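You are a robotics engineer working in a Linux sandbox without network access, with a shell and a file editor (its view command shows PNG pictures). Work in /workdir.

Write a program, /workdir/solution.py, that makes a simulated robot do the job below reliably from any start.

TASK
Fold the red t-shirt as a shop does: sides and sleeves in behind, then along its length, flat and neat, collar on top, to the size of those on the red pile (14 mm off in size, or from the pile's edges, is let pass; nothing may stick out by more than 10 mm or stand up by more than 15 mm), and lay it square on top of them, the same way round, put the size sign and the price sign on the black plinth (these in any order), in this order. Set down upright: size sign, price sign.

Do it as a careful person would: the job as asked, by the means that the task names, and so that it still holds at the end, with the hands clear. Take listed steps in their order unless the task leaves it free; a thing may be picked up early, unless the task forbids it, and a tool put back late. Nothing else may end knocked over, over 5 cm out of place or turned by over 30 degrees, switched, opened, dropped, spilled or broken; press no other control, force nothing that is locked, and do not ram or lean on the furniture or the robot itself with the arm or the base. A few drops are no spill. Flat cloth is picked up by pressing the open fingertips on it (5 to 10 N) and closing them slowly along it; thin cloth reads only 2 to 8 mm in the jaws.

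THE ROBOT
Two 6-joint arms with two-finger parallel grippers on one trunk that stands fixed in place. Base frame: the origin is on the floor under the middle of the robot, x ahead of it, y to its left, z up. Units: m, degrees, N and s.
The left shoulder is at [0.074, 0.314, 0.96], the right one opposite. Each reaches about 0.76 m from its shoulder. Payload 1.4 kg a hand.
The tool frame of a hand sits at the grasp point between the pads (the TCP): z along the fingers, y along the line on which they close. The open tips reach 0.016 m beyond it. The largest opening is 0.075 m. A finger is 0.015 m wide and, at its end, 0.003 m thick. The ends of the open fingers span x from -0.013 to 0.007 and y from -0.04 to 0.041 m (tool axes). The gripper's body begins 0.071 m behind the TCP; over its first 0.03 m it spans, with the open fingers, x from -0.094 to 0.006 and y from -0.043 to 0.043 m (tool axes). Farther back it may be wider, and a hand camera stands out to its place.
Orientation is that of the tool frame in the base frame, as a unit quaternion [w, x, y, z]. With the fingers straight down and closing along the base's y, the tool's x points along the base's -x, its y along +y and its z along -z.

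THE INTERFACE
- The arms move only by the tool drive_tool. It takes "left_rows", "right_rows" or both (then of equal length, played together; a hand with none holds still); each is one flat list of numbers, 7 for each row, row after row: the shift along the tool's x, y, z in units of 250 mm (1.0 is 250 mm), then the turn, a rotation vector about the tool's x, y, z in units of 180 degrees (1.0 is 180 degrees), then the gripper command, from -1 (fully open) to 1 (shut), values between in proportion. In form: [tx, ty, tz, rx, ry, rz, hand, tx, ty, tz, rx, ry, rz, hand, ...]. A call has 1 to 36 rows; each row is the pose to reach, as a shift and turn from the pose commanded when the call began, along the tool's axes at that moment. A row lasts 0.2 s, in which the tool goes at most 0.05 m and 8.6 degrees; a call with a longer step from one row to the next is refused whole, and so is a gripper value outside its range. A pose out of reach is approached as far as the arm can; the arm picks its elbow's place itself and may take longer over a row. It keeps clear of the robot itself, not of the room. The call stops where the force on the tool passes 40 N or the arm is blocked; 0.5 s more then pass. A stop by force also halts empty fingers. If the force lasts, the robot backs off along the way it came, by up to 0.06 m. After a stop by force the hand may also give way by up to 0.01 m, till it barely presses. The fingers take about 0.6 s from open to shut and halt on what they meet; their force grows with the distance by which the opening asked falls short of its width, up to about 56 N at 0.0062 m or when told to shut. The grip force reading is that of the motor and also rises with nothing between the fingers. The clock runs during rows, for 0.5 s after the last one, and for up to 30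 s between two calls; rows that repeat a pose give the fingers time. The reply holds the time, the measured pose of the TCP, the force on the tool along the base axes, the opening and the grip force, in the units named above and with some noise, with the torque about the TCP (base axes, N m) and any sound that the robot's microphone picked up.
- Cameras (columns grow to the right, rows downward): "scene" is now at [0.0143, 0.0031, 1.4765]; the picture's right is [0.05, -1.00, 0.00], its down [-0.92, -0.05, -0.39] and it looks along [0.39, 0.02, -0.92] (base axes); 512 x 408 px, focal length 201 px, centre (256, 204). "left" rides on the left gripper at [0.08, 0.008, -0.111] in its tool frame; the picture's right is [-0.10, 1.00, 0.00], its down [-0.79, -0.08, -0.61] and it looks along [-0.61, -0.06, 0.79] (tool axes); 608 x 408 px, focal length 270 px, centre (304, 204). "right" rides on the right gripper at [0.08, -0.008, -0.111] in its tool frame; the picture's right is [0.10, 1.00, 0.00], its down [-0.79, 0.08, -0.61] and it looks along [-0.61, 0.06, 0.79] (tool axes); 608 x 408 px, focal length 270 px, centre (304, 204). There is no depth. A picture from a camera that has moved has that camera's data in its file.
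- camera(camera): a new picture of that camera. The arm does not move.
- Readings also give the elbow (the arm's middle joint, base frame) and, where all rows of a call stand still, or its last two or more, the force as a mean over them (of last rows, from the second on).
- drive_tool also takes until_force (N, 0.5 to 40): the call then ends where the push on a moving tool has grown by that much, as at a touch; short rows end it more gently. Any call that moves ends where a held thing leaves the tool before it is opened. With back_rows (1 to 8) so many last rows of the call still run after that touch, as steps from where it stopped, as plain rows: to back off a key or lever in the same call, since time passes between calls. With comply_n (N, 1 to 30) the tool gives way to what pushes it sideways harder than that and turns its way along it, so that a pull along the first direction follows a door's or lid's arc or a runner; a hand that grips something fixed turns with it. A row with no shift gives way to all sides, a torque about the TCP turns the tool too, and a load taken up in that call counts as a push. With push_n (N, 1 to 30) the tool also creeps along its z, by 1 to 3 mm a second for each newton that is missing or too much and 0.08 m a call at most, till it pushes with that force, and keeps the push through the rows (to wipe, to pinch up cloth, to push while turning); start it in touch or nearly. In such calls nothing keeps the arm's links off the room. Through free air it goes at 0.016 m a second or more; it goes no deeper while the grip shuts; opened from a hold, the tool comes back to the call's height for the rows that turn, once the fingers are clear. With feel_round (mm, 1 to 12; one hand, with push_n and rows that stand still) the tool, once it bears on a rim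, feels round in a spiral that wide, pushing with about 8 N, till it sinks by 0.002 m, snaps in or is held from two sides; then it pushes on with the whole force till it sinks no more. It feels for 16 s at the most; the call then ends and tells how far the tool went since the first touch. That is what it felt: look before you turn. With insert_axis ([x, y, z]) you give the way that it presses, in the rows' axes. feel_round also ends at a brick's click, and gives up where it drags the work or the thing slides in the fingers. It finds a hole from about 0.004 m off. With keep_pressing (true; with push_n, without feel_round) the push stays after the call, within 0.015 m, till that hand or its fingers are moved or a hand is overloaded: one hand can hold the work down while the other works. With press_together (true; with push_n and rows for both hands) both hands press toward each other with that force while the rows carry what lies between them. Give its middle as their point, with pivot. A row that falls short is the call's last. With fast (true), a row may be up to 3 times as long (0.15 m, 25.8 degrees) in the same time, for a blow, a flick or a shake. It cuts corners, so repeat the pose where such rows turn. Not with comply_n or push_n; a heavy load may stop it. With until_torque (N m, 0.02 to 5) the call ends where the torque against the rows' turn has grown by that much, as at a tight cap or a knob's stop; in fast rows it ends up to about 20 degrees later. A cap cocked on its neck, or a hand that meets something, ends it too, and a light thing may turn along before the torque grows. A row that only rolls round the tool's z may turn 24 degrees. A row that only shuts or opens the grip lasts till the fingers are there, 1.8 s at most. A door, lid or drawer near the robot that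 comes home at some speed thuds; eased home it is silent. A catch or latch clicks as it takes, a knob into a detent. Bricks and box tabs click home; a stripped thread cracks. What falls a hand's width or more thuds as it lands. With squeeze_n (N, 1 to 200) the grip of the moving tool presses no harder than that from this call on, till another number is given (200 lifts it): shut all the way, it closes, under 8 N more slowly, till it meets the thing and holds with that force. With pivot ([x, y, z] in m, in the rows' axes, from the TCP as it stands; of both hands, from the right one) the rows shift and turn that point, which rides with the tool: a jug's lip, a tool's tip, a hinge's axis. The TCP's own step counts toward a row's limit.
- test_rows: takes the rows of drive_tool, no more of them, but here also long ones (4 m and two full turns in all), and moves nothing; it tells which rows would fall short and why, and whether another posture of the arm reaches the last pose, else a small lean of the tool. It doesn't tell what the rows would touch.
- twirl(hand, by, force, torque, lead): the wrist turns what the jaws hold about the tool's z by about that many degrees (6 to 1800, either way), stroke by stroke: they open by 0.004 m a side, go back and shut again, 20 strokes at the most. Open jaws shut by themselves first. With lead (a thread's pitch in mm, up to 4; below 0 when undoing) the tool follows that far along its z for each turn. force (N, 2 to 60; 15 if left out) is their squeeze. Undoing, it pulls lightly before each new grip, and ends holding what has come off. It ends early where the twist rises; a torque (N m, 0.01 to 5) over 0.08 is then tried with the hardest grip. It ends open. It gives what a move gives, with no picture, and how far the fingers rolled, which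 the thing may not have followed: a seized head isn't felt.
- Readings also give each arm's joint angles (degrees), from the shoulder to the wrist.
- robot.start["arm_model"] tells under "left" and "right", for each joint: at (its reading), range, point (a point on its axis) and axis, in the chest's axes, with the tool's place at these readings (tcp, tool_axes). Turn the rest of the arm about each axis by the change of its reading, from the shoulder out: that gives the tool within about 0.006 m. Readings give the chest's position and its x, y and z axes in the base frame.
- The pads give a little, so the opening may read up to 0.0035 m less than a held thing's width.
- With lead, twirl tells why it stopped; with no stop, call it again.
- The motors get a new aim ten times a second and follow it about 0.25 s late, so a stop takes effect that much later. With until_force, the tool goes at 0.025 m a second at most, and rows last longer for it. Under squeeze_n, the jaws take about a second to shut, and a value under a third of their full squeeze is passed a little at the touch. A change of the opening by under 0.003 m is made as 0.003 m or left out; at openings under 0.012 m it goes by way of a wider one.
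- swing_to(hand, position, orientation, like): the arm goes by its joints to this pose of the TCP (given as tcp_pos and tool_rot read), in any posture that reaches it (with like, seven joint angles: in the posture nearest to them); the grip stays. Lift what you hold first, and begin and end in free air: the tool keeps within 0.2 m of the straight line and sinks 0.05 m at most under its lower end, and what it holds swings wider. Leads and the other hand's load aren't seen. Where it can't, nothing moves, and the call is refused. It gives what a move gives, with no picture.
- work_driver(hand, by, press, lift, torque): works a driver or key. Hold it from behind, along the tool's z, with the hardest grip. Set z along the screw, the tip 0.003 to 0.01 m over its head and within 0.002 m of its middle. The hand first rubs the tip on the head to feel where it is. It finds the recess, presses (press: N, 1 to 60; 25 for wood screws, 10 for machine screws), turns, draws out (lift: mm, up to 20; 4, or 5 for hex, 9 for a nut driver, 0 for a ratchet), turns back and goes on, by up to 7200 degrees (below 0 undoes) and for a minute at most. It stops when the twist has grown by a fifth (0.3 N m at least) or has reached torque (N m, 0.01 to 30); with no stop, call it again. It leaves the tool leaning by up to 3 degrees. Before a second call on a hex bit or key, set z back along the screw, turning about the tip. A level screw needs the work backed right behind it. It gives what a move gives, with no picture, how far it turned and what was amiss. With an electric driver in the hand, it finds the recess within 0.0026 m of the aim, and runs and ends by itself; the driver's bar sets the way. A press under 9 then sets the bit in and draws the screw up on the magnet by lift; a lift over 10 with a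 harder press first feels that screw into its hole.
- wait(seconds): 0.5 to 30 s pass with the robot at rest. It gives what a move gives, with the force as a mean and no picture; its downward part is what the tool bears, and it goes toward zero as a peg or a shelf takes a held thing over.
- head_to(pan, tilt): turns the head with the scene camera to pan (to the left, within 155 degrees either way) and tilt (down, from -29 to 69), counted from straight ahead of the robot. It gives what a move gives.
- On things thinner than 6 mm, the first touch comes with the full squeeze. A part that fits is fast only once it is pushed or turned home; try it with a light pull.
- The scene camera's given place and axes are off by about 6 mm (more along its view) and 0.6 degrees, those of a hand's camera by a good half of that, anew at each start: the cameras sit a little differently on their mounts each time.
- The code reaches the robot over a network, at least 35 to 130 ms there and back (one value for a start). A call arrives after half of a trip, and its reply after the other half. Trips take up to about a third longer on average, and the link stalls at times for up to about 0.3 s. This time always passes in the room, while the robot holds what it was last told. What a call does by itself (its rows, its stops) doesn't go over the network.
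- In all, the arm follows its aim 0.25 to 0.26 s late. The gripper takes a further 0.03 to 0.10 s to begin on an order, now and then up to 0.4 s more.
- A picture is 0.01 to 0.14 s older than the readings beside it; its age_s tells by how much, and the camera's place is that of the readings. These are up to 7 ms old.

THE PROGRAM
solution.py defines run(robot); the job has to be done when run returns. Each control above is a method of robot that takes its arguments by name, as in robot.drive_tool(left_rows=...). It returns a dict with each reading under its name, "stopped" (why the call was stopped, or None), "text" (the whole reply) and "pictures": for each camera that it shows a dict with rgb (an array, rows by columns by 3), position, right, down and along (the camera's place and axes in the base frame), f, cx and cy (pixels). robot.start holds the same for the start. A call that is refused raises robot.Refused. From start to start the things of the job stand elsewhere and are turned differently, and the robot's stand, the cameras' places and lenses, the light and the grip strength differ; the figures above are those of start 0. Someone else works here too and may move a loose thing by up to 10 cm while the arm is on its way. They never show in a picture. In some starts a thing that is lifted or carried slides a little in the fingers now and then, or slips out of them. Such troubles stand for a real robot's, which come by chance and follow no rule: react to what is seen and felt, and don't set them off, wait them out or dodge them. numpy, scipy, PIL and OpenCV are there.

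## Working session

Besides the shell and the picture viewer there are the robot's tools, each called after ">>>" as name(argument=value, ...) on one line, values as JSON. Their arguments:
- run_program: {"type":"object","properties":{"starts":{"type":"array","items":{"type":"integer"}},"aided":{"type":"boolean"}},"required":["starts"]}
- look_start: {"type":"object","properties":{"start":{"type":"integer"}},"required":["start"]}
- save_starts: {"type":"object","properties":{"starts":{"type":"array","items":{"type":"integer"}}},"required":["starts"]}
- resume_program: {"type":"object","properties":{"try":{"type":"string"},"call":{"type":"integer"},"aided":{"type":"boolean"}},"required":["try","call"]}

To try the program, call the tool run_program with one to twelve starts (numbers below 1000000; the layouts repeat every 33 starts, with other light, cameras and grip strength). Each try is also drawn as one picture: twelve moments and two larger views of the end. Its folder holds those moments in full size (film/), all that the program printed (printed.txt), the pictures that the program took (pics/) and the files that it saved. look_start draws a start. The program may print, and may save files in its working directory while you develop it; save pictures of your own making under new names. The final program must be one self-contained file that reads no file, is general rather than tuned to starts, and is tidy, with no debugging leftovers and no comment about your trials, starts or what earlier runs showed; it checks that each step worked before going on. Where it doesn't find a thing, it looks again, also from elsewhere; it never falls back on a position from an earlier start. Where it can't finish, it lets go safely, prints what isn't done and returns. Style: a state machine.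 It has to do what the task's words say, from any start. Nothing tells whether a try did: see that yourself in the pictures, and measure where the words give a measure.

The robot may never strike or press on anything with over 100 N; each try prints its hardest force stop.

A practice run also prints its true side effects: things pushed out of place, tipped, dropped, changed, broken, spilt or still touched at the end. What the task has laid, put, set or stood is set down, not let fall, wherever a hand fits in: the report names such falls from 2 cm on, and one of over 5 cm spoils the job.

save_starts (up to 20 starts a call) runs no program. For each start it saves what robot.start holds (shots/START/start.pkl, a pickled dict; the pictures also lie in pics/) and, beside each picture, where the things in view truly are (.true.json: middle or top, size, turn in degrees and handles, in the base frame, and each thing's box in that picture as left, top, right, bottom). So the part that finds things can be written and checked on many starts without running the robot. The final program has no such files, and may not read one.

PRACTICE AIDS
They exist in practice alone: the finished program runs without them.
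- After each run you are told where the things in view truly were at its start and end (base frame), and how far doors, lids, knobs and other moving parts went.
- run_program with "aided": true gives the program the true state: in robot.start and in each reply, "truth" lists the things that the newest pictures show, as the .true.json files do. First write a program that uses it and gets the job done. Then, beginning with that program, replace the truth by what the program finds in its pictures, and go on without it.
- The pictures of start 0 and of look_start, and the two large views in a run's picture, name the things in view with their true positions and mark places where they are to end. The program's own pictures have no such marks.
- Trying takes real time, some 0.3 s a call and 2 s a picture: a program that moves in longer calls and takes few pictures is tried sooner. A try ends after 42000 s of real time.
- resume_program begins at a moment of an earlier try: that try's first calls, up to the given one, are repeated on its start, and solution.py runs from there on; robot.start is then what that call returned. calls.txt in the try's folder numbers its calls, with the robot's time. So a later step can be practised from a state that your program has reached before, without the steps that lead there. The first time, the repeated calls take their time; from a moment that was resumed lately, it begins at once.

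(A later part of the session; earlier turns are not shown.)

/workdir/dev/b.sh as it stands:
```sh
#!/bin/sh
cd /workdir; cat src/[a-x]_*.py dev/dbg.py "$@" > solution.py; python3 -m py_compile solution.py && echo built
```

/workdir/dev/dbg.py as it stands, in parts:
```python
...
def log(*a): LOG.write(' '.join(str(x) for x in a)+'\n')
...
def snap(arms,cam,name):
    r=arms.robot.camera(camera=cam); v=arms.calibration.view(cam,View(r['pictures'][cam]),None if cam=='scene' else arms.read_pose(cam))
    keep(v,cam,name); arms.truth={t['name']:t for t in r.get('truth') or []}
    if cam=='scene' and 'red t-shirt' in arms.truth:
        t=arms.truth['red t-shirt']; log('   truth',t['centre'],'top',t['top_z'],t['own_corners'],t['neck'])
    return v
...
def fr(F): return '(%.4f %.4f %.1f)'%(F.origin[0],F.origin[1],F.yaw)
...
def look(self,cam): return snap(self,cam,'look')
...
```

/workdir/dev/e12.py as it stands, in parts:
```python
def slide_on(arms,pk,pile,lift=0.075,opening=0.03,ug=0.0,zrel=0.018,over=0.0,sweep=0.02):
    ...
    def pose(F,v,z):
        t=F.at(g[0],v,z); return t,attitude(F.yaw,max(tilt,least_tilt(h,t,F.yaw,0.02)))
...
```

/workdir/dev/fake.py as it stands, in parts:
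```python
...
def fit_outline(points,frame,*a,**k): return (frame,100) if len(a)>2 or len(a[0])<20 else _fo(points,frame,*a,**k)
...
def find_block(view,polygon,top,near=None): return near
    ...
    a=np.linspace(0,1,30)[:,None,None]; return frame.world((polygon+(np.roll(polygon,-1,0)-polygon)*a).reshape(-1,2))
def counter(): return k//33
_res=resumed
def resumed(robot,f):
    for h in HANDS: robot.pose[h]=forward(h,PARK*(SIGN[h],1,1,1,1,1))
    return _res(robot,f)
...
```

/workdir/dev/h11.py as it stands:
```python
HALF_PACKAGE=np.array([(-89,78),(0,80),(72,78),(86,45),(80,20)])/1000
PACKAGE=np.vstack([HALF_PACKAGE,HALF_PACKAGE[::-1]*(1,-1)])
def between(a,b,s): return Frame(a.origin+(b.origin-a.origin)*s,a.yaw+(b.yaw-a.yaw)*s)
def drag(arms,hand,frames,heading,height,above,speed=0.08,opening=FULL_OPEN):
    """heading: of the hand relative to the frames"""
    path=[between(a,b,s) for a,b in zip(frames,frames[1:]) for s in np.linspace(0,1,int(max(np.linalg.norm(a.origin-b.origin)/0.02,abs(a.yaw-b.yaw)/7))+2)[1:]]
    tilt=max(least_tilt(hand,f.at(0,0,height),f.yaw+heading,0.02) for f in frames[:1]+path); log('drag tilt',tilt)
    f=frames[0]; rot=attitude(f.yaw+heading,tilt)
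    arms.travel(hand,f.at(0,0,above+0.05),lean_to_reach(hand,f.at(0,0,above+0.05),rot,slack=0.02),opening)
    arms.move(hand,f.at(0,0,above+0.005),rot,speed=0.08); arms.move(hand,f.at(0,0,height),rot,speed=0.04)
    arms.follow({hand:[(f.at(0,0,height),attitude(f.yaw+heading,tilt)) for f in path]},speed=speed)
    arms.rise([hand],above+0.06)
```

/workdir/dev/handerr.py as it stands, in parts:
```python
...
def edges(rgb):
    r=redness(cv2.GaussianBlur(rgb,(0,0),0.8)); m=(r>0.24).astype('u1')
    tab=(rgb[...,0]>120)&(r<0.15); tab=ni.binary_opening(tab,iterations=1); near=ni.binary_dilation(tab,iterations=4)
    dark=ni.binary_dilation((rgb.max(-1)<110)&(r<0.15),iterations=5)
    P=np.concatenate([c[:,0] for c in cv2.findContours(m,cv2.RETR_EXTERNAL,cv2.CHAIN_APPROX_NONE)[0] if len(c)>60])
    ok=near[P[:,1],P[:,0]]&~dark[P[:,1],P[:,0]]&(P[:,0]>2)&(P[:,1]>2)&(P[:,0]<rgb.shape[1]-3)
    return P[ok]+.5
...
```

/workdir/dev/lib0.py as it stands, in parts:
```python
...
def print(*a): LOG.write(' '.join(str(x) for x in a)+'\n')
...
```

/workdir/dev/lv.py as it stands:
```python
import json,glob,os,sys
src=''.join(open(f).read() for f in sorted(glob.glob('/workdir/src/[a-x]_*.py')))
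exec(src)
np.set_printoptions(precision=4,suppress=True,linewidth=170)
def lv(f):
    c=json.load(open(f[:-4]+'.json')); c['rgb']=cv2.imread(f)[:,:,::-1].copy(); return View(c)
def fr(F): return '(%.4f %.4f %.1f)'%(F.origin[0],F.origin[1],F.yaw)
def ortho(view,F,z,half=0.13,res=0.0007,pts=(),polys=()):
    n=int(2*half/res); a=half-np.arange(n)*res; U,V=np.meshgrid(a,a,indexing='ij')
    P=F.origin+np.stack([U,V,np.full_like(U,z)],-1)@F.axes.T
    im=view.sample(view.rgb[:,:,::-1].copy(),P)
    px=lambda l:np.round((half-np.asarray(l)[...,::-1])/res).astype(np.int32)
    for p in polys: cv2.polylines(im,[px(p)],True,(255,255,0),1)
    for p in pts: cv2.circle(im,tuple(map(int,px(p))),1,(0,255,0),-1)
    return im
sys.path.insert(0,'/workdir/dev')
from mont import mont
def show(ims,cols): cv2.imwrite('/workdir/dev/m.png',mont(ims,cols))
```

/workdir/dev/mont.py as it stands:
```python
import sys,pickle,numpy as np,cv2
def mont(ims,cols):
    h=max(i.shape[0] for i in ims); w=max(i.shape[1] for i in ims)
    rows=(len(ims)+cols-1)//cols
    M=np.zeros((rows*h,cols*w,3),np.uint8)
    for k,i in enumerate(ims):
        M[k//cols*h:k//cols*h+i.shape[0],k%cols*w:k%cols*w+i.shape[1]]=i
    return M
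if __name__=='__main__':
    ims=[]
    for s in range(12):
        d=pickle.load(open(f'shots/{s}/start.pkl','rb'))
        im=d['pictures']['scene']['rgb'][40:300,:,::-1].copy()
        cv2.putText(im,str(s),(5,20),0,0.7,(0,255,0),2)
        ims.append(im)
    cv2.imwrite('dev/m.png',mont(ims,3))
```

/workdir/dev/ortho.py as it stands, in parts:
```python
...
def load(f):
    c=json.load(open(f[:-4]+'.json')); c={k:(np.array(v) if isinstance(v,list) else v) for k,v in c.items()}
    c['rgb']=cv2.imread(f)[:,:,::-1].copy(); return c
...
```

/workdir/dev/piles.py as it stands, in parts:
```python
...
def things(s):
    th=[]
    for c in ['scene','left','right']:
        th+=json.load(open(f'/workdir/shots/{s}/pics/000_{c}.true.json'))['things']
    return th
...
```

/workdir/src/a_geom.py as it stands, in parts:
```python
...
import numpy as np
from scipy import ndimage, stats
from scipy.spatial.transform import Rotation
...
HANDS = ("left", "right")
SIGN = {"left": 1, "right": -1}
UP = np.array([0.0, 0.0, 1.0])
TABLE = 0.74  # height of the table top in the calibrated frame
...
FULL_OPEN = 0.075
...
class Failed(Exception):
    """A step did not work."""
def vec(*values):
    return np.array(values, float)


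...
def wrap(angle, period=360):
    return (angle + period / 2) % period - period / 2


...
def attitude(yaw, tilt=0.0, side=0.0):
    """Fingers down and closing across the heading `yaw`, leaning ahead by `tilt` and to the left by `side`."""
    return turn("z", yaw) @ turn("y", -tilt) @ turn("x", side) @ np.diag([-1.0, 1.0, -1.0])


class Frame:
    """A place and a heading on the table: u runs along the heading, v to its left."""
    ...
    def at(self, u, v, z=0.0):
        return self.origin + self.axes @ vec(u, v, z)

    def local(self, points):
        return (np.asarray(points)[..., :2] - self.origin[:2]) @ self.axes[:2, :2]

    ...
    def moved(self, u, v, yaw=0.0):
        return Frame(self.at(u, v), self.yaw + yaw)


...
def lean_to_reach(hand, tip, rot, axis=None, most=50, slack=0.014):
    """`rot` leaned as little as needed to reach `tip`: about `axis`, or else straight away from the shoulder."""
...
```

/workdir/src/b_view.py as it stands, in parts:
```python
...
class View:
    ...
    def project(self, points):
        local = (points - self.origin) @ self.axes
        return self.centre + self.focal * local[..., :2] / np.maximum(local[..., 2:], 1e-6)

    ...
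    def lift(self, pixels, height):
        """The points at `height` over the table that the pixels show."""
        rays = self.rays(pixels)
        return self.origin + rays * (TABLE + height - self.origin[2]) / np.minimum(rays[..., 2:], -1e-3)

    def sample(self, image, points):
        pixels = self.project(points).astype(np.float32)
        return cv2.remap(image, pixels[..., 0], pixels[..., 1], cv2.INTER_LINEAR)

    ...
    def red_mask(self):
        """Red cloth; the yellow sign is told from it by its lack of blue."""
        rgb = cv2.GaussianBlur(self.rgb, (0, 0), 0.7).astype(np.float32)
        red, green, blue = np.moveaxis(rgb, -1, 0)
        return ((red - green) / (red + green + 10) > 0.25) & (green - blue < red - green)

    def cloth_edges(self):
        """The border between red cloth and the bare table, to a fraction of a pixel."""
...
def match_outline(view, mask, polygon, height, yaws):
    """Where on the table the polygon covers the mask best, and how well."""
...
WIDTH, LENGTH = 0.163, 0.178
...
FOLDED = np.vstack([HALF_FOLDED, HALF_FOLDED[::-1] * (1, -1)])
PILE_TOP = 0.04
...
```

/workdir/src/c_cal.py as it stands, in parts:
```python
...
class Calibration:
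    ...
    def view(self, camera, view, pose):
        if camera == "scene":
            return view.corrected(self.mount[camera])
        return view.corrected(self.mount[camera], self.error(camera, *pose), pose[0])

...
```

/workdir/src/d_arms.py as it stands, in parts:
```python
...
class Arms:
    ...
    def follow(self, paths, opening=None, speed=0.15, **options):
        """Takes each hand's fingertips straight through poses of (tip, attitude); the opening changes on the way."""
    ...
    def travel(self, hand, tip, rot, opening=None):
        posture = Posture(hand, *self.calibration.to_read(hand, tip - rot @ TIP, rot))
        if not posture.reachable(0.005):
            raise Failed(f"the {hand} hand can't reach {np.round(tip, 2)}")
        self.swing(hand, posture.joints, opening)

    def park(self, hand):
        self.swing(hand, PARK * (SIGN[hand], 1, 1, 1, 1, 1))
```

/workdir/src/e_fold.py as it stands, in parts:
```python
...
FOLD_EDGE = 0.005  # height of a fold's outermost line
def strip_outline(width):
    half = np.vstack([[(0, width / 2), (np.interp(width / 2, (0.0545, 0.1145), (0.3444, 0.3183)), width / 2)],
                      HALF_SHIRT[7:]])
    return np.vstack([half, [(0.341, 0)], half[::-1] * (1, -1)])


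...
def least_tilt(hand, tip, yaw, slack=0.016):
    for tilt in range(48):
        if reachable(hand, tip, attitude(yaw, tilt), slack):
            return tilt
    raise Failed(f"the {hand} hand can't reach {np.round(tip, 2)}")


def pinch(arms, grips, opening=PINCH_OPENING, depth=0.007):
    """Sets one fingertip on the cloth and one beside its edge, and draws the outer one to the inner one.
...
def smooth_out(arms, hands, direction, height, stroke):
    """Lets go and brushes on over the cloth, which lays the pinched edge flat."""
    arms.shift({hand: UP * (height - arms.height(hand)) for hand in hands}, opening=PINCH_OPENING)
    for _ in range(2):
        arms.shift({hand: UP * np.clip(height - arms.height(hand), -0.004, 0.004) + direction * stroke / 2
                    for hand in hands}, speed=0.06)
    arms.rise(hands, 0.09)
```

View /workdir/dev/m.png

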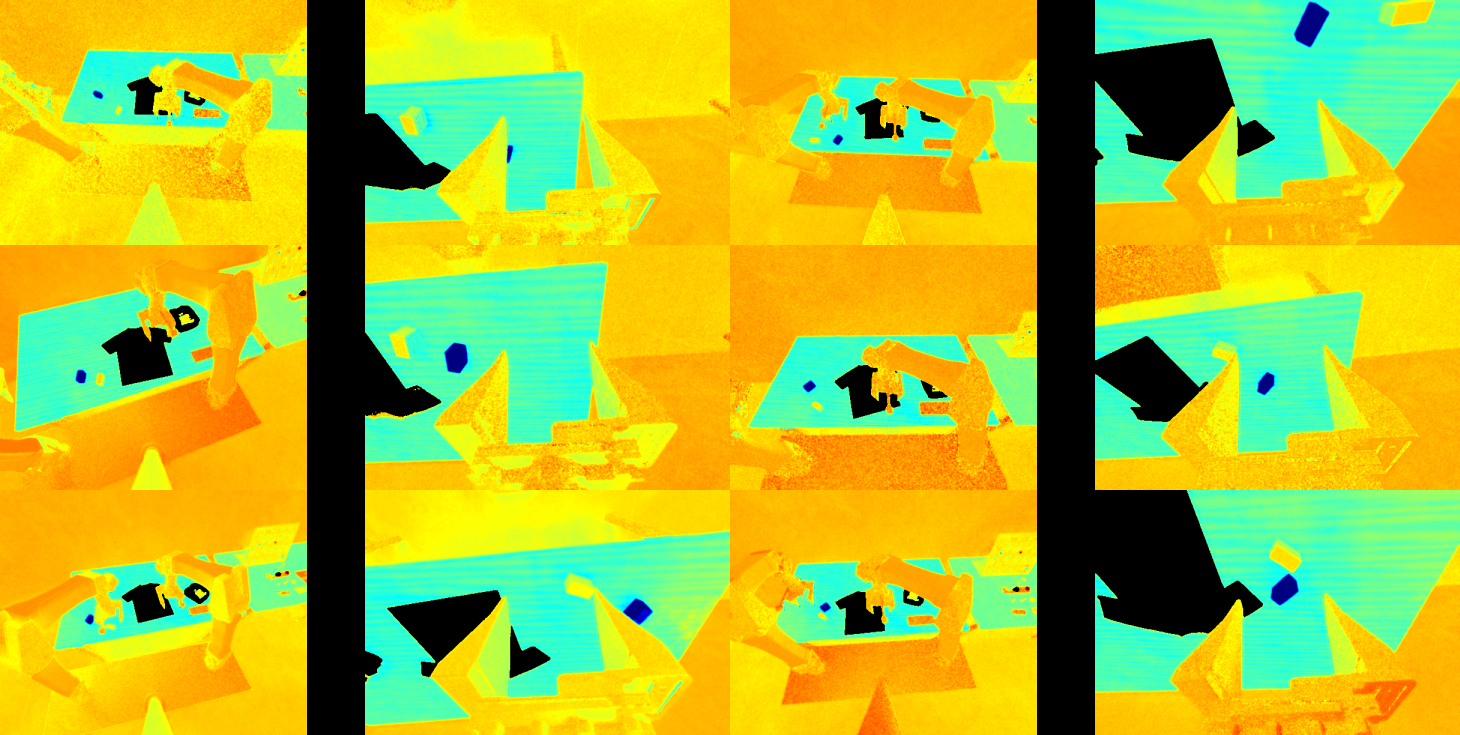

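```bash
cd /workdir; cat > src/b_view2.py <<'E'


SIGN_SIZE = vec(0.052, 0.026, 0.042)
SIGN_NAMES = ("size sign", "price sign")  # the white one and the yellow one
CORNERS = np.array([(-1, 1), (1, 1), (1, -1), (-1, -1)])
PLINTH, PLINTH_TOP = CORNERS * (0.035, 0.092), 0.015


def tints(view):
    """How blue, how warm and how light each pixel is, next to the wood of the table."""
    rgb = cv2.GaussianBlur(view.rgb.astype(np.float32), (0, 0), 0.6) + 4
    x, y, _ = np.moveaxis(view.ground(0), -1, 0)
    wood = (np.abs(x - 0.55) < 0.22) & (np.abs(y) < 0.55) & ~view.red_mask()
    if wood.sum() < 2000:
        raise Failed("the table is not in view")
    wood &= rgb[..., 1] > 0.6 * np.percentile(rgb[wood, 1], 90)
    return [tint / np.median(tint[wood]) for tint in (rgb[..., 2] / rgb[..., 1], rgb[..., 0] / rgb[..., 1], rgb[..., 1])]


def inside(points, polygon):
    """How deep the points lie within a convex polygon whose corners run clockwise."""
    sides = np.roll(polygon, -1, 0) - polygon
    normals = sides[:, ::-1] * (1, -1) / np.linalg.norm(sides, axis=1, keepdims=True)
    return (points[..., :2] @ normals.T - (polygon * normals).sum(1)).min(-1)


def hull(points):
    return points[spatial.ConvexHull(points).vertices[::-1]]


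def find_table(view):
    """The outline of the table top, a little inside its edges."""
    blue, warm, light = tints(view)
    wood = (np.abs(blue - 1) < 0.07) & (np.abs(warm - 1) < 0.05) & (light > 0.5)
    labels, count = ndimage.label(ndimage.binary_opening(wood, np.ones((5, 5))))
    if not count:
        raise Failed("the table is not in view")
    return hull(view.ground(0)[ndimage.binary_erosion(labels == np.bincount(labels[labels > 0]).argmax()), :2])


def find_plinth(view, table):
    dark = (tints(view)[2] < 0.45) & ~view.red_mask() & (inside(view.ground(0), table) > 0)
    score, frame = match_outline(view, dark, PLINTH, PLINTH_TOP / 2, range(-30, 31, 3))
    if score < 0.6:
        raise Failed("the black plinth is not in view")
    return frame


def find_sign(view, table, name, base=0.0):
    """The frame of a sign that stands upright `base` over the table: origin in its middle, heading along it."""
    blue, _, light = tints(view)
    white = name == SIGN_NAMES[0]
    if white:
        cloth = ndimage.binary_dilation(ndimage.binary_fill_holes(view.red_mask()))
        strength = np.clip((blue - 1.03) / 0.11, 0, 1) * np.clip((light - 0.45) / 0.2, 0, 1) * ~cloth
    else:
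        strength = np.clip((0.9 - blue) / 0.3, 0, 1)
    top = view.ground(base + SIGN_SIZE[2])
    labels, _ = ndimage.label(ndimage.binary_opening(strength > 0.6, np.ones((3, 3))) & (inside(top, table) > 0))

    def drawn(pose, pixels):
        frame = Frame(pose[:2], pose[2] * 1000)
        faces = [view.project(np.array([frame.at(*corner, base + z) for corner in CORNERS * SIGN_SIZE[:2] / 2]))
                 for z in (0, SIGN_SIZE[2])]
        whole, lid = (np.clip(0.5 + inside(pixels, hull(p)) / 2, 0, 1) for p in (np.vstack(faces), faces[1]))
        return 0.4 * whole + 0.6 * lid if white else whole

    best = (0.3, None)
    for label, box in enumerate(ndimage.find_objects(labels), 1):
        blob = top[labels == label, :2]
        if not 0.025 < np.ptp(blob, axis=0).max() < 0.12:
            continue
        margin = (box[0].stop - box[0].start + box[1].stop - box[1].start) // 5 + 2
        window = tuple(slice(max(s.start - margin, 0), s.stop + margin) for s in box)
        pixels, seen = view.pixels()[window], strength[window]
        for yaw in (0, 0.06, 0.12):
            fit = optimize.least_squares(lambda pose: (drawn(pose, pixels) - seen).ravel(), np.r_[blob.mean(0), yaw],
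                                         x_scale=0.01, max_nfev=20)
            misfit = 2 * fit.cost / (drawn(fit.x, pixels) ** 2).sum().clip(1)
            if misfit < best[0]:
                best = (misfit, Frame(fit.x[:2], wrap(fit.x[2] * 1000, 180)))
    if best[1] is None:
        raise Failed(f"the {name} is not in view, or not upright")
    best[1].misfit = best[0]
    return best[1]
E
python3 - <<'E'
s=open('/workdir/src/a_geom.py').read()
open('/workdir/src/a_geom.py','w').write(s.replace('from scipy import ndimage, stats','from scipy import ndimage, optimize, spatial, stats'))
s=open('/workdir/src/b_view.py').read()
s=s.replace('''    def sample(self, image, points):''','''    def pixels(self):
        return np.moveaxis(np.indices(self.rgb.shape[:2])[::-1], 0, -1)

    def ground(self, height):
        return self.lift(self.pixels(), height)

    def sample(self, image, points):''')
open('/workdir/src/b_view.py','w').write(s)
E
cat > dev/t3.py <<'E'
exec(open('/workdir/dev/lv.py').read())
import time
for s in range(33):
    out=[]; t0=time.time()
    v=lv(f'shots/{s}/pics/000_scene.png'); table=find_table(v)
    from piles import things
    pl=[t for t in things(s) if 'plinth' in t['name']][0]['top']
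    xs=np.arange(0.1,0.5,0.002); ins=inside(np.c_[xs,0*xs+0.2],table)>0; out.append('edge%+.0f y%.2f'%((xs[ins][0]-pl[0]+0.09)*1000,table[:,1].max()))
    try: P=find_plinth(v,table); out.append('pl %+.0f %+.0f %.0f'%(*((P.origin-pl)[:2]*1000),P.yaw))
    except Failed: out.append('pl -')
    for c in ('scene','left'):
        v=lv(f'shots/{s}/pics/000_{c}.png')
        for t in json.load(open(f'shots/{s}/pics/000_{c}.true.json'))['things']:
            if 'sign' in t['name'] and 'box' in t:
                try: F=find_sign(v,table,t['name']); out.append('%s%s %+3.0f %+3.0f %+3.0f %.2f'%(c[0],t['name'][0],*((F.origin-t['centre'])[:2]*1000),wrap(F.yaw-t['yaw'],180),F.misfit))
                except Failed: out.append(c[0]+t['name'][0]+' -')
    print(s,'|'.join(out),'%.1fs'%(time.time()-t0))
E
python3 dev/t3.py
```

```text
0 edge-17 y0.63|pl +270 +320 0|ss -17  -4  +4 0.08|sp -21  -8  -3 0.04|ls  -3  -3  -2 0.14|lp - 1.4s
1 edge-3 y0.57|pl +5 +15 0|ss  -5 +18  +2 0.10|sp  -3 +17  +1 0.01|ls -188 -110 +13 0.28|lp - 1.4s
2 edge+25 y0.65|pl +25 +20 30|ss  +5  +1  -2 0.07|sp  +6  +0  +1 0.01|ls  +9  -5  -4 0.05|lp  -0  -3  -4 0.00 1.4s
3 edge-5 y0.59|pl -5 +0 0|ss  -7  -2  +3 0.18|sp  -8  -3  +5 0.04|ls  -5  +8  +0 0.12|lp - 1.2s
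4 edge-3 y0.64|pl -5 +5 0|ss  -3  -0  -0 0.06|sp  -3  -1  +1 0.01|ls  -7 +47  -2 0.12 0.7s
5 edge-5 y0.65|pl +220 +745 -21|ss  -3  +2 +27 0.22|sp  -6  +2  -1 0.02|ls  +1 +17  +1 0.13|lp  +2  +8  +0 0.01 1.1s
6 edge+9 y0.56|pl +390 +195 3|ss  +9  +7  +0 0.13|sp +11  +8  +1 0.01|ls  -8  +7  -2 0.19|lp  -4  +4  -3 0.02 1.4s
7 edge-9 y0.53|pl -10 -5 0|ss  -8  -8  -2 0.07|sp  -8  -8  -0 0.02|ls -16 +13  -5 0.08|lp -26 +18  -3 0.04 1.1s
8 edge-7 y0.54|pl -15 +20 0|ss  -7  -2  -1 0.14|sp  -9  +0  +2 0.03|ls -35 +10 +53 0.29|lp -21 +24  -6 0.04 0.9s
9 edge-13 y0.54|pl -15 +5 0|ss -13  +0  -1 0.05|ls  +8  -3  +2 0.05|lp - 1.3s
10 edge+3 y0.55|pl +5 +15 0|ss  +0  +8  +2 0.10|sp  +3  +9  -0 0.01|ls - 0.6s
11 edge+11 y0.68|pl +5 -5 0|ss +13  -9  -3 0.06|sp +17  -8  +2 0.01|ls -17 +16 -81 0.17|lp -10  +6  +0 0.02 1.0s
12 edge+5 y0.68|pl +205 +260 -3|ss  +2  -7  -0 0.03|sp  +1  -9  +1 0.01|ls  +5 +16  +3 0.16|lp  +6 +22  +1 0.01 1.0s
13 edge-9 y0.59|pl -5 +5 0|ss  -8  -0  +2 0.16|sp  -7  -1  +0 0.01|ls -14  +3  -2 0.18|lp -17  +3  -1 0.03 1.1s
14 edge-3 y0.54|pl +0 +0 0|ss  -3  -2  -0 0.12|sp  -3  -2  -1 0.01|ls -10 +31  -2 0.19|lp -11 +18  +2 0.05 1.3s
15 edge-1 y0.64|pl +0 -10 3|ss  -3  -3  +1 0.07|sp  -1  -2  +3 0.01|ls +22  -7  -1 0.06|lp +22  -3  -1 0.01 1.4s
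16 edge-9 y0.65|pl +55 +250 27|ss  -5  -3  +2 0.09|sp  -4  -2  +2 0.02|ls  -4 +11  +2 0.04|lp  -8 +10  +4 0.03 1.5s
17 edge+11 y0.59|pl +0 +5 0|ss  +8  -1  -1 0.04|sp  +7  -2  +3 0.02|ls  +9  -1  -2 0.03|lp - 1.3s
18 edge-7 y0.55|pl -10 +5 0|ss  -4  +4  +3 0.25|sp  -3  +3  -0 0.03|ls  -8 -27  -1 0.06|lp  -6 -34  -0 0.06 2.2s
19 edge-13 y0.54|pl +175 +650 -15|ss -10  +1  +0 0.12|sp  -9  +2 +15 0.07|ls  +1 -11  -1 0.09|lp  -3 -14 -24 0.24 1.7s
20 edge+3 y0.50|pl +5 +30 0|ss  +5  +2  -0 0.13|sp  +6  +3  +0 0.01|ls  -2  -1  +2 0.10|lp  -2  +3  +1 0.02 1.3s
21 edge+1 y0.60|pl +0 +10 0|ss  +3  +5  +1 0.20|sp  +3  +5  -1 0.03|ls +20  -9  -5 0.11|lp +13  -4  -5 0.01 1.6s
22 edge+21 y0.61|pl +270 +285 -3|ss  -1 +15  -1 0.10|sp  -0 +15  -0 0.01|ls +527 +259 +85 0.24|lp +14  -7  -3 0.01 1.1s
23 edge+29 y0.56|pl +485 +305 -30|ss +11 +12  -2 0.17|sp +11  +7  +1 0.02|ls  -3  +7  -1 0.12|lp  -6  +6  -1 0.01 1.9s
24 edge+17 y0.59|pl +15 -5 0|ss +16  -5  -2 0.13|sp +17  -5  +2 0.02|ls -12  -3  +1 0.16|lp -13  +0 -14 0.15 0.9s
25 edge-1 y0.54|pl -5 +10 0|ss  -2  +1  -0 0.10|sp  -4  -1  +0 0.02|ls -17 -16  -0 0.08 0.8s
26 edge+23 y0.50|pl +20 +0 3|ss  +4  +2  +1 0.09|sp  +5  +4  +3 0.01|ls +19 -11  +1 0.08|lp +25  -3  +2 0.00 1.4s
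27 edge+47 y0.72|pl +365 +900 3|ss  +7 +15  +1 0.07|sp  +8 +16  -0 0.01|ls  +2  +9  -2 0.04|lp  +1  +8  -1 0.01 1.5s
28 edge+3 y0.53|pl +5 +0 0|ss  +3  -9  -2 0.07|sp  +2 -10  +6 0.05|ls  -1 +17  +1 0.12|lp  +2 +20  +1 0.01 1.8s
29 edge+33 y0.62|pl +495 +795 -3|ss +16  +7  +0 0.06|sp +21  +8  +2 0.01|ls  +5 -12  +1 0.05|lp  +6  -9  +0 0.03 1.3s
30 edge+9 y0.64|pl +90 +280 -3|ss  +9  +2  -0 0.13|sp +10  +1  -1 0.02|lp +23  -2  -2 0.00 0.7s
31 edge-5 y0.64|pl +145 +285 -6|ss  -1  -7  +2 0.12|sp  -4  -7  -0 0.01|ls -19 -30  -2 0.08 1.3s
32 edge+5 y0.69|pl +0 -5 0|ss  +4  -1  -4 0.07|sp  +6  -2  +0 0.02|ls -12 -28  -1 0.06|lp -24 -30  +0 0.05 1.5s
```

```bash
cd /workdir; python3 - <<'E'
exec(open('/workdir/dev/lv.py').read())
for hd in (90,75,66.5,55,45):
  for yc in (0.0,0.05,0.1):
    row=[]
    for x in (0.56,0.58,0.6,0.62,0.64,0.66,0.68):
        r=[]
        for h in HANDS:
            try: r.append('%2d'%least_tilt(h,vec(x,yc+0.06*SIGN[h],TABLE+0.0),-hd*SIGN[h],0.022))
            except Failed: r.append('--')
        row.append('/'.join(r))
    print(hd,yc,'  '.join(row))
E
grep -h "slope.*surplus" runs/013_start*/log.txt | awk '{print $2,$4,$6,$7,$8,$9}' | head -60 | paste - - - -
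```

```text
90 0.0 35/35  --/--  --/--  --/--  --/--  --/--  --/--
90 0.05 26/44  --/--  --/--  --/--  --/--  --/--  --/--
90 0.1 16/--  --/--  --/--  --/--  --/--  --/--  --/--
75 0.0 25/25  32/32  40/40  --/--  --/--  --/--  --/--
75 0.05 19/32  27/38  36/46  46/--  --/--  --/--  --/--
75 0.1 14/39  23/45  33/--  45/--  --/--  --/--  --/--
66.5 0.0 23/23  29/29  35/35  42/42  --/--  --/--  --/--
66.5 0.05 18/29  24/34  31/40  38/47  46/--  --/--  --/--
66.5 0.1 13/35  20/41  28/46  36/--  45/--  --/--  --/--
55 0.0 21/21  26/26  31/31  37/37  42/42  --/--  --/--
55 0.05 17/27  22/31  27/36  33/41  39/47  45/--  --/--
55 0.1 13/33  18/37  24/42  30/47  36/--  43/--  --/--
45 0.0 21/21  25/25  29/29  34/34  39/39  44/44  --/--
45 0.05 16/26  21/30  26/34  30/39  35/44  41/--  47/--
45 0.1 13/32  17/36  22/40  28/45  33/--  39/--  45/--
-0.241 -9.3 1.9 [-11.1099 21.1704] 	-0.099 -2.8 1.0 [-0.2717 20.2696] 	-0.022 -2.5 0.6 [10.2686 20.2031] 	0.031 0.3 0.9 [14.4242 19.8477] 
-0.135 -4.1 0.8 [-13.1097 21.0276] 	-0.057 -3.7 0.6 [-1.0364 20.8335] 	0.032 4.5 0.4 [ 7.0847 20.4674]	0.027 3.2 0.5 [ 4.1264 13.2641]
-0.263 -12.4 1.5 [-11.7228 19.8898] 	-0.115 -5.3 0.6 [-0.8143 19.413 ]	-0.009 -1.3 0.5 [11.2669 19.8119] 	-0.164 -7.1 1.2 [-11.8265 22.2225] 
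-0.112 -10.5 0.9 [-0.3965 21.2099] 	-0.041 -6.6 0.4 [11.0255 20.6076] 	0.010 -8.4 1.2 [17.2161 20.425 ]	-0.268 -13.3 2.3 [-11.848 19.7307] 
-0.119 -4.3 0.8 [-0.8584 19.5119] 	-0.025 -2.5 0.4 [10.1149 19.4774] 	0.028 -0.4 1.0 [15.6309 20.1249] 	-0.113 -0.7 1.1 [-12.0018 21.3442] 
-0.058 -2.8 0.5 [-0.1377 21.0359] 	0.018 3.4 0.3 [ 7.6756 20.2676]	0.043 5.4 0.4 [ 6.3864 15.6922]	-0.284 -12.5 1.7 [-12.2075 20.06 ]
-0.105 -2.2 0.7 [-0.7298 19.2885] 	-0.027 -3.5 0.6 [11.3114 20.6347] 	-0.018 -2.5 0.6 [14.0129 20.1042] 	-0.168 -7.7 0.7 [-11.6832 21.4428] 
-0.124 -12.0 1.0 [-0.7343 20.8163] 	0.009 -1.4 0.8 [10.7058 19.0018] 	-0.279 -14.5 1.7 [-10.5094 20.183 ]	-0.121 -5.1 0.8 [ 1.1962 20.605
0.004 0.1 0.4 [13.3405 20.012 ]	-0.153 -5.6 0.7 [-11.0198 20.6745] 	-0.097 -7.2 0.7 [ 0.944 20.1915]	0.021 -0.2 0.4 [11.5196 21.0048] 
-0.294 -12.8 1.1 [-12.6237 19.7703] 	-0.121 -2.8 0.8 [-0.7297 19.5687] 	-0.025 -2.2 0.5 [11.8108 19.4561] 	-0.016 -2.0 0.5 [14.6031 20.0052] 
-0.172 -5.8 0.7 [-12.0184 22.3895] 	-0.097 -6.6 1.0 [ 0.1402 20.7979]	-0.001 -4.7 0.4 [11.2599 20.1827] 	-0.266 -12.7 2.0 [-11.2321 21.2398] 
-0.108 -2.4 0.7 [-0.0632 20.6826] 	0.007 1.1 0.5 [12.0818 20.0827] 	-0.150 -5.3 0.9 [-12.7632 20.1162] 	-0.092 -7.5 0.6 [-0.3068 19.5935] 
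0.019 -2.8 0.8 [11.776 19.6309] 	-0.283 -14.8 2.0 [-12.263 19.4502] 	-0.131 -5.8 0.9 [-1.1666 19.5591] 	-0.024 -2.8 0.4 [11.221 20.3481] 
0.011 1.0 0.5 [14.7175 20.2756] 	-0.155 -7.6 0.7 [-11.0637 20.9411] 	-0.096 -9.5 0.4 [ 0.2878 20.0289]	0.010 -6.1 0.4 [12.1458 20.1906] 
-0.284 -16.6 1.7 [-12.7661 19.5411] 	-0.142 -10.7 0.6 [-0.118 19.3985] 	-0.040 -6.1 0.7 [10.8429 20.07 ]	-0.038 -6.1 0.4 [16.923 20.4887] 
```

```bash
cd /workdir; grep -nE "PROF|strip|^shirt|LEN" runs/013_start229/log.txt | cut -c1-170; grep -B6 -A3 "^strip" runs/013_start229/log.txt | cut -c1-120; sed -n 66,80p runs/013_start229/calls.txt | cut -c1-100; grep -A22 "^LEN" runs/013_start229/log.txt | grep -v "pic v" | cut -c1-150
```

```text
3:shirt0 (0.3295 0.0557 -2.7)
22:shirt (0.3400 0.0376 -3.5) [1.05 0.98 1.03 0.76 0.96 1.04 1.09 1.07 1.05 1.   0.96 1.   1.   1.01 1.04 0.94 1.05]
34:  PROF held           L  130  117  104  nan   82  nan  nan | R  135  134  134  134  nan  nan  122 | W  265  252  238  nan  nan  nan  nan
39:  PROF held           L  101   97   92   87   81  nan  nan | R  135  134  134  134  nan  nan  122 | W  235  231  226  221  nan  nan  nan
44:  PROF held           L   83   82   81   81   80  nan  nan | R  134  134  133  133  nan  nan  124 | W  217  216  214  214  nan  nan  nan
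49:  PROF held           L   83   82   81   81   81  nan  nan | R  133  133  133  133  nan  nan  126 | W  216  215  214  214  nan  nan  nan
58:  PROF leftdone       L   84   83   82   81   80   76   77 | R  133  133  133  133  nan  nan  126 | W  217  216  215  214  nan  nan  203
68:  PROF held           L   83   83   82   82   81   79   78 | R  108  101   94  nan   77  nan  nan | W  191  184  176  nan  158  nan  nan
73:  PROF held           L   84   83   82   82   81   80   76 | R   92   89   84  nan   77  nan  nan | W  176  172  166  nan  159  nan  nan
78:  PROF held           L   83   82   82   82   82   80   75 | R   75   75   77  nan   78  nan  nan | W  158  158  159  nan  160  nan  nan
87:  PROF rightdone      L   83   82   82   82   82   80   75 | R   77   78   79   80   76   71   73 | W  160  160  161  162  158  151  148
90:strip (0.3426 0.0433 -4.0) 147 303
91:LEN {'arc': 0.6, 'pull': 0.22, 'zpull': 0.02, 'vg': 0.055, 'tilt': 35, 'zend': 0.03, 'sweep': 0.02, 'speed': 0.12, 'spread': 0.005, 'short': 0.03}
124:  PROF folded         L  nan  nan  nan   54   79   81   81 | R  nan  nan  nan  nan   82   81   81 | W  nan  nan  nan  nan  160  162  162
  #74 t=119.8 r n=27 tip=[ 192.  -579.   231.8] d=[-1. -1. -1.] z=[ 0.04 -0.05 -1.  ] F=[2.5, -2.7, 1.4] w=29.6 gf=0.1 w
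  pic v11_rightdone_s
   truth [0.512, 0.031, 0.748] top 0.778 [[0.333, 0.014, 0.755], [0.336, 0.087, 0.75], [0.612, 0.018, 0.752], [0.607, 0.
  PROF rightdone      L   83   82   82   82   82   80   75 | R   77   78   79   80   76   71   73 | W  160  160  161  16
  pic v12_look_s
   truth [0.512, 0.031, 0.748] top 0.778 [[0.333, 0.014, 0.755], [0.336, 0.087, 0.75], [0.612, 0.018, 0.752], [0.607, 0.
strip (0.3426 0.0433 -4.0) 147 303
LEN {'arc': 0.6, 'pull': 0.22, 'zpull': 0.02, 'vg': 0.055, 'tilt': 35, 'zend': 0.03, 'sweep': 0.02, 'speed': 0.12, 'spre
  #77 t=126.8 l n=30 tip=[357.3  99.   51.3] d=[-0.  2.  1.] z=[-0.04 -0.57 -0.82] F=[2.5, -1.1, 0.7] w=29.6 gf=0.1 wall
  #78 t=133.4 r n=29 tip=[350.1 -12.4  50.9] d=[ 0. -0.  1.] z=[ 0.04  0.57 -0.82] F=[-1.6, -1.2, 2.0] w=29.6 gf=0.1 wal
66 107.5 s drive_tool
67 107.6 s camera
68 108.8 s drive_tool
69 108.9 s camera
70 109.7 s drive_tool
71 111.1 s drive_tool
72 112.5 s drive_tool
73 113.7 s drive_tool
74 119.8 s drive_tool
75 119.8 s camera
76 120.0 s camera
77 126.8 s drive_tool
78 133.4 s drive_tool
79 134.6 s drive_tool
80 135.8 s drive_tool
LEN {'arc': 0.6, 'pull': 0.22, 'zpull': 0.02, 'vg': 0.055, 'tilt': 35, 'zend': 0.03, 'sweep': 0.02, 'speed': 0.12, 'spread': 0.005, 'short': 0.03}
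  #77 t=126.8 l n=30 tip=[357.3  99.   51.3] d=[-0.  2.  1.] z=[-0.04 -0.57 -0.82] F=[2.5, -1.1, 0.7] w=29.6 gf=0.1 wall=494   
  #78 t=133.4 r n=29 tip=[350.1 -12.4  50.9] d=[ 0. -0.  1.] z=[ 0.04  0.57 -0.82] F=[-1.6, -1.2, 2.0] w=29.6 gf=0.1 wall=499   
  #79 t=134.6 l n=3 tip=[357.7  98.5   9.7] d=[0. 1. 2.] z=[-0.04 -0.57 -0.82] F=[-0.8, 0.2, 2.7] w=29.6 gf=0.1 wall=505   
  #79 t=134.6 r n=3 tip=[348.7 -13.1   8.7] d=[-1. -1.  1.] z=[ 0.04  0.57 -0.82] F=[-0.4, -1.3, 1.9] w=29.6 gf=0.0 wall=505   
  #80 t=135.8 l n=3 tip=[362.6  87.9   3.1] d=[ 5. -9.  9.] z=[-0.04 -0.61 -0.79] F=[-3.6, 3.1, 19.4] w=29.6 gf=0.0 wall=520   
  #80 t=135.8 r n=3 tip=[357.   -1.9   3.8] d=[ 7. 10. 10.] z=[ 0.06  0.61 -0.79] F=[-4.1, -3.3, 15.3] w=29.4 gf=0.1 wall=520   
  #81 t=137.5 l n=6 tip=[375.2  84.4   3.6] d=[  3. -11.  10.] z=[-0.04 -0.63 -0.78] F=[-4.7, 1.8, 14.1] w=3.2 gf=54.0 wall=551   
  #81 t=137.5 r n=6 tip=[370.3  -0.2   3.7] d=[ 5. 13. 10.] z=[ 0.05  0.62 -0.78] F=[-3.3, -2.3, 13.4] w=3.2 gf=54.1 wall=551   
 g {'left': array([0.0296, 0.0432]), 'right': array([ 0.0306, -0.0415])}
  #83 t=140.4 l n=11 tip=[222.5  94.6  20.2] d=[-1. -0.  0.] z=[-0.04 -0.58 -0.82] F=[3.7, -1.3, -1.7] w=3.2 gf=54.5 wall=606   
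  #83 t=140.4 r n=11 tip=[216.   10.5  20.5] d=[-1.  0.  1.] z=[ 0.04  0.57 -0.82] F=[3.3, 2.5, -2.2] w=3.2 gf=54.2 wall=606   
   truth [0.366, 0.04, 0.748] top 0.779 [[0.21, 0.027, 0.775], [0.208, 0.086, 0.77], [0.467, 0.028, 0.753], [0.462, 0.056, 0.766]] [0.524, 0.03, 0.743
  #85 t=145.7 l n=22 tip=[488.1  82.1  30.1] d=[-1.  1.  0.] z=[-0.04 -0.57 -0.82] F=[-8.3, 1.3, 2.3] w=3.2 gf=53.5 wall=724   
  #85 t=145.7 r n=22 tip=[481.1 -13.8  30.8] d=[-1. -1.  1.] z=[ 0.04  0.57 -0.82] F=[-0.3, 0.1, 1.7] w=3.2 gf=54.0 wall=724   
   truth [0.43, 0.036, 0.754] top 0.788 [[0.478, 0.007, 0.788], [0.472, 0.073, 0.782], [0.468, 0.027, 0.748], [0.464, 0.055, 0.749]] [0.524, 0.03, 0.7
   fold at 179.8 slope -0.050 scatter 1.9
  #88 t=147.2 l n=1 tip=[488.5  81.1  20.2] d=[-0. -0.  0.] z=[-0.04 -0.57 -0.82] F=[-0.4, -0.1, 0.0] w=30.0 gf=0.1 wall=746   
  #88 t=147.2 r n=1 tip=[481.8 -13.   20.4] d=[-1.  0.  1.] z=[ 0.05  0.57 -0.82] F=[-1.0, -0.2, 1.3] w=30.2 gf=0.1 wall=746   
```

```bash
cd /workdir; python3 - <<'E'
s=open('dev/e12.py').read()
open('dev/h12.py','w').write(s[:s.index('def run')])
E
cat > dev/e13.py <<'E'
def find_strip(arms,guess):
    v=arms.look('scene'); P=strip_outline(WIDTH)
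    m=view_blob(v,guess.at(0.18,0)); sc,f=match_outline(v,m,P,FOLD_EDGE,guess.yaw+np.arange(-45,46,3))
    f,n=fit_outline(v.lift(v.cloth_edges(),FOLD_EDGE),f,P); log('strip',fr(f),n,sc); return f
def view_blob(v,p):
    labels,_=ndimage.label(v.red_mask()); c,r=np.round(v.project(p)).astype(int); return labels==labels[r,c]

def shoulder_fold(arms,strip,vg=0.07,arc=0.6,zend=0.03,sweep=0.02,spread=0.004,m=0.1725,depth=0.005,pull=0.22,speed=0.12,far=62):
    log('SH',{k:v for k,v in locals().items() if isinstance(v,(float,int,str,tuple))})
    rev=abs(wrap(strip.yaw))>90; s={h:SIGN[h]*(-1 if rev else 1) for h in HANDS}; yaw=wrap(strip.yaw,180)
    h0,h1=(90,far) if rev else (far,90)
    edge={h:strip.at(np.interp(vg-0.008,(0.0545,0.1145),(0.3444,0.3183)),vg*s[h]) for h in HANDS}
    tilt={h:max(30,least_tilt(h,edge[h]+0.05*UP,yaw-h0*SIGN[h],0.018)) for h in HANDS}
    rots={h:attitude(yaw-h0*SIGN[h],tilt[h]) for h in HANDS}
    ok=pinch(arms,{h:(edge[h],-s[h]*rots[h][:,1],rots[h]) for h in HANDS},depth=depth)
    snap(arms,'right','sh')
    if not ok: raise Failed('shoulder pinch')
    g={h:strip.local(arms.tip(h)[0]) for h in HANDS}; log(' g',g,tilt); u0=np.mean([g[h][0] for h in HANDS])
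    z0=0.0
    if rev:
        back=max(strip.at(u0,0)[0]-pull,0); z0=0.02
        arms.follow({h:[(strip.at(u0+min(back,0.02),g[h][1],0.012),rots[h]),(strip.at(u0+back,g[h][1],z0),rots[h])] for h in HANDS},speed=0.08)
        strip=strip.moved(back,0)
    R=u0-m; paths={h:[] for h in HANDS}
    for sh in np.linspace(0,1,17)[1:]:
        over,up=(1-np.cos(np.pi*sh))/2,np.sin(np.pi*sh)
        for h in HANDS:
            goal=2*m-g[h][0]+0.005
            tip=strip.at(g[h][0]+(goal-g[h][0])*over,g[h][1]+s[h]*spread*min(1,3*sh),arc*R*up+z0*(1-sh)+zend*sh)
            paths[h].append((tip,lean_to_reach(h,tip,attitude(yaw-(h0+(h1-h0)*over)*SIGN[h],tilt[h]+(32-tilt[h])*over),slack=0.016)))
    arms.follow({h:paths[h][:10] for h in HANDS},speed=speed); snap(arms,'right','mid')
    arms.follow({h:paths[h][10:] for h in HANDS},speed=speed); snap(arms,'right','end'); snap(arms,'scene','end')
    smooth_out(arms,HANDS,-strip.axes[:,0],sweep,0.05)
    for h in HANDS: arms.park(h)
    return strip.moved(0.08,0,180)

def views(arms,F,name,z=0.0):
    snap(arms,'scene',name)
    arms.travel('left',F.at(0,0,0.2+z)+vec(-0.04,0.04,0),lean_to_reach('left',F.at(0,0,0.2+z)+vec(-0.04,0.04,0),attitude(-45,0),slack=0.02),FULL_OPEN); snap(arms,'left',name+'top')
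    t=F.at(0,0,0.06+z)+vec(0,0.13,0); arms.travel('left',t+0.05*UP,lean_to_reach('left',t+0.05*UP,attitude(-90,40)),FULL_OPEN); snap(arms,'left',name+'side'); arms.park('left')

def run(robot):
    k=counter()
    arms=resumed(robot,'013_start229')
    try:
        v=arms.look('scene'); pile=find_block(v,FOLDED,PILE_TOP,Frame((0.53,-0.3),0))
        strip=Frame((0.3426,0.0433),-4.0)
        if k==0:
            a=strip.moved(0.1375,0); b=Frame((0.50,0.04),a.yaw+200)
            drag(arms,'left',[a,b],-90,-0.003,0.02,0.15); arms.park('left')
            strip=find_strip(arms,Frame(b.origin,180).moved(-0.1375,0))
            views(arms,strip.moved(0.18,0),'spun')
            pk=shoulder_fold(arms,strip)
            pk=find_block(arms.look('scene'),PACKAGE,0.022,pk); log('pk',fr(pk)); views(arms,pk,'folded')
        else:
            a=strip.moved(0.07,0); b=Frame((0.265+0.07,0.01),0)
            drag(arms,'left',[a,b],-90,-0.003,0.02,0.08); arms.park('left')
            strip=find_strip(arms,b.moved(-0.07,0))
            pk=shoulder_fold(arms,strip)
            pk=find_block(arms.look('scene'),PACKAGE,0.022,pk); log('pk',fr(pk)); views(arms,pk,'folded')
            goal=Frame((0.46,0.03),pk.yaw%360+195)
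            drag(arms,'left',[Frame(pk.origin,pk.yaw%360),goal],-125-pk.yaw%360,0.008,0.03,0.15); arms.park('left')
            pk=find_block(arms.look('scene'),PACKAGE,0.022,Frame(goal.origin,0)); log('pk',fr(pk)); views(arms,pk,'spun')
        pk.yaw=wrap(pk.yaw)
        slide_on(arms,pk,pile,over=0.012)
    except Exception as e:
        import traceback; log(traceback.format_exc())
E
python3 - <<'E'
s=open('/workdir/dev/fake.py').read()
s=s.replace("def counter():","def find_strip(arms,guess): return guess\ndef counter():")
open('/workdir/dev/fake.py','w').write(s)
E
dev/b.sh dev/h11.py dev/h12.py dev/e13.py; python3 dev/fake.py 31 8;python3 dev/fake.py 64 8; echo 0 > dev/counter
```

```text
built
Traceback (most recent call last):
  File "<string>", line 970, in run
  File "<string>", line 894, in drag
  File "<string>", line 894, in <genexpr>
  File "<string>", line 716, in least_tilt
Failed: the left hand can't reach [0.5  0.04 0.74]


  pic v11_spun_s
Traceback (most recent call last):
  File "<string>", line 983, in run
  File "<string>", line 959, in views
  File "<string>", line 677, in travel
Failed: the left hand can't reach [0.42 0.07 0.94]
```

```bash
cd /workdir; sed -i 's/b=Frame((0.50,0.04),a.yaw+200)/b=Frame((0.455,0.045),a.yaw+172)/; s/attitude(-45,0),slack=0.02)/attitude(-45,8),slack=0.02)/' dev/e13.py; python3 - <<'E'
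s=open('/workdir/dev/e13.py').read()
s=s.replace("drag(arms,'left',[a,b],-90,-0.003,0.02,0.15); arms.park('left')","drag(arms,'left',[a,a.moved(-0.03,0)],-90,-0.003,0.02,0.15); a=a.moved(-0.03,0); drag(arms,'left',[a,b],-90,-0.003,0.02,0.15); arms.park('left')")
s=s.replace("Frame(b.origin,180).moved(-0.1375,0))\n","Frame(b.origin,150).moved(-0.1375,0))\n            a=strip.moved(0.1375,0); drag(arms,'left',[a,Frame(a.origin,185)],-270,-0.003,0.02,0.15); arms.park('left'); strip=find_strip(arms,Frame(a.origin,180).moved(-0.1375,0))\n")
open('/workdir/dev/e13.py','w').write(s)
E
dev/b.sh dev/h11.py dev/h12.py dev/e13.py; python3 dev/fake.py 31 8;python3 dev/fake.py 64 8; echo 0 > dev/counter
```

```text
built
  #68 t=128.2 r n=2 tip=[ 530.3 -398.6   60. ] d=[-0. -0.  0.] z=[ 0.07  0.   -1.  ] F=[0, 0, 0] w=30.0 gf=0 wall=2   
  #69 t=129.1 r n=2 tip=[ 530.3 -418.6   60. ] d=[-0. -0.  0.] z=[ 0.08 -0.   -1.  ] F=[0, 0, 0] w=30.0 gf=0 wall=2   
  #70 t=129.8 r n=1 tip=[ 530.3 -418.6   90. ] d=[-0. -0.  0.] z=[ 0.1  -0.01 -0.99] F=[0, 0, 0] w=30.0 gf=0 wall=2   
  pic v21_free_r
  #72 t=132.9 r n=13 tip=[ 192.9 -578.2  232.3] d=[0. 0. 0.] z=[ 0.05 -0.05 -1.  ] F=[0, 0, 0] w=30.0 gf=0 wall=2   
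  pic v22_free_l
  pic v23_final_s

  #63 t=122.6 r n=2 tip=[ 530.2 -398.6   60. ] d=[-0. -0.  0.] z=[ 0.07  0.   -1.  ] F=[0, 0, 0] w=30.0 gf=0 wall=2   
  #64 t=123.5 r n=2 tip=[ 530.2 -418.6   60. ] d=[-0. -0.  0.] z=[ 0.08 -0.   -1.  ] F=[0, 0, 0] w=30.0 gf=0 wall=2   
  #65 t=124.2 r n=1 tip=[ 530.2 -418.6   90. ] d=[-0. -0.  0.] z=[ 0.1  -0.01 -0.99] F=[0, 0, 0] w=30.0 gf=0 wall=2   
  pic v22_free_r
  #67 t=127.3 r n=13 tip=[ 192.9 -578.2  232.3] d=[ 0. -0. -0.] z=[ 0.05 -0.05 -1.  ] F=[0, 0, 0] w=30.0 gf=0 wall=2   
  pic v23_free_l
  pic v24_final_s
```

>>> resume_program(try="013_start229", call=76, aided=true)

```text
start 229: the program ran to its end; ended at 147 s after 14 calls; force stops 0; side effects: none; picture: runs/019_start229/film.png
truly, at the start (base frame, m): red t-shirt middle [0.51, 0.028, 0.742], its own corners (two of the hem, then the upper outer ends) [[0.32, -0.097, 0.742], [0.335, 0.172, 0.745], [0.609, 0.232, 0.743], [0.586, -0.186, 0.743]], the middle of its top edge [0.67, 0.019, 0.742], 100% lying open; size sign middle [0.4, 0.465, 0.761], turned -28.0 degrees; black plinth top [0.365, -0.34, 0.755], turned -90.0 degrees; price sign middle [0.527, 0.283, 0.761], turned 75.0 degrees; folded red t-shirt middle [0.522, -0.304, 0.77], turned -96.0 degrees; folded red t-shirt middle [0.518, -0.306, 0.75], turned -99.0 degrees
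truly, at the end (base frame, m): red t-shirt middle [0.435, 0.081, 0.751], its own corners (two of the hem, then the upper outer ends) [[0.566, 0.009, 0.756], [0.514, -0.053, 0.755], [0.407, 0.155, 0.751], [0.383, 0.149, 0.766]], the middle of its top edge [0.402, 0.209, 0.742], 46% lying open; size sign middle [0.4, 0.465, 0.761], turned -28.0 degrees; black plinth top [0.365, -0.34, 0.755], turned -90.0 degrees; price sign middle [0.527, 0.283, 0.761], turned 75.0 degrees
```

>>> resume_program(try="013_start229", call=76, aided=true)

```text
start 229: the program ran to its end; ended at 155 s after 15 calls; force stops 0; side effects: kids tee is still touched; picture: runs/020_start229/film.png
truly, at the start (base frame, m): red t-shirt middle [0.51, 0.028, 0.742], its own corners (two of the hem, then the upper outer ends) [[0.32, -0.097, 0.742], [0.335, 0.172, 0.745], [0.609, 0.232, 0.743], [0.586, -0.186, 0.743]], the middle of its top edge [0.67, 0.019, 0.742], 100% lying open; size sign middle [0.4, 0.465, 0.761], turned -28.0 degrees; black plinth top [0.365, -0.34, 0.755], turned -90.0 degrees; price sign middle [0.527, 0.283, 0.761], turned 75.0 degrees; folded red t-shirt middle [0.522, -0.304, 0.77], turned -96.0 degrees; folded red t-shirt middle [0.518, -0.306, 0.75], turned -99.0 degrees
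truly, at the end (base frame, m): red t-shirt middle [0.453, 0.018, 0.747], its own corners (two of the hem, then the upper outer ends) [[0.276, -0.017, 0.755], [0.272, 0.056, 0.751], [0.554, 0.015, 0.752], [0.546, 0.043, 0.765]], the middle of its top edge [0.611, 0.021, 0.742], 55% lying open; size sign middle [0.4, 0.465, 0.761], turned -28.0 degrees; price sign middle [0.527, 0.283, 0.761], turned 75.0 degrees; folded red t-shirt middle [0.518, -0.306, 0.75], turned -99.0 degrees; folded red t-shirt middle [0.522, -0.304, 0.77], turned -96.0 degrees
```

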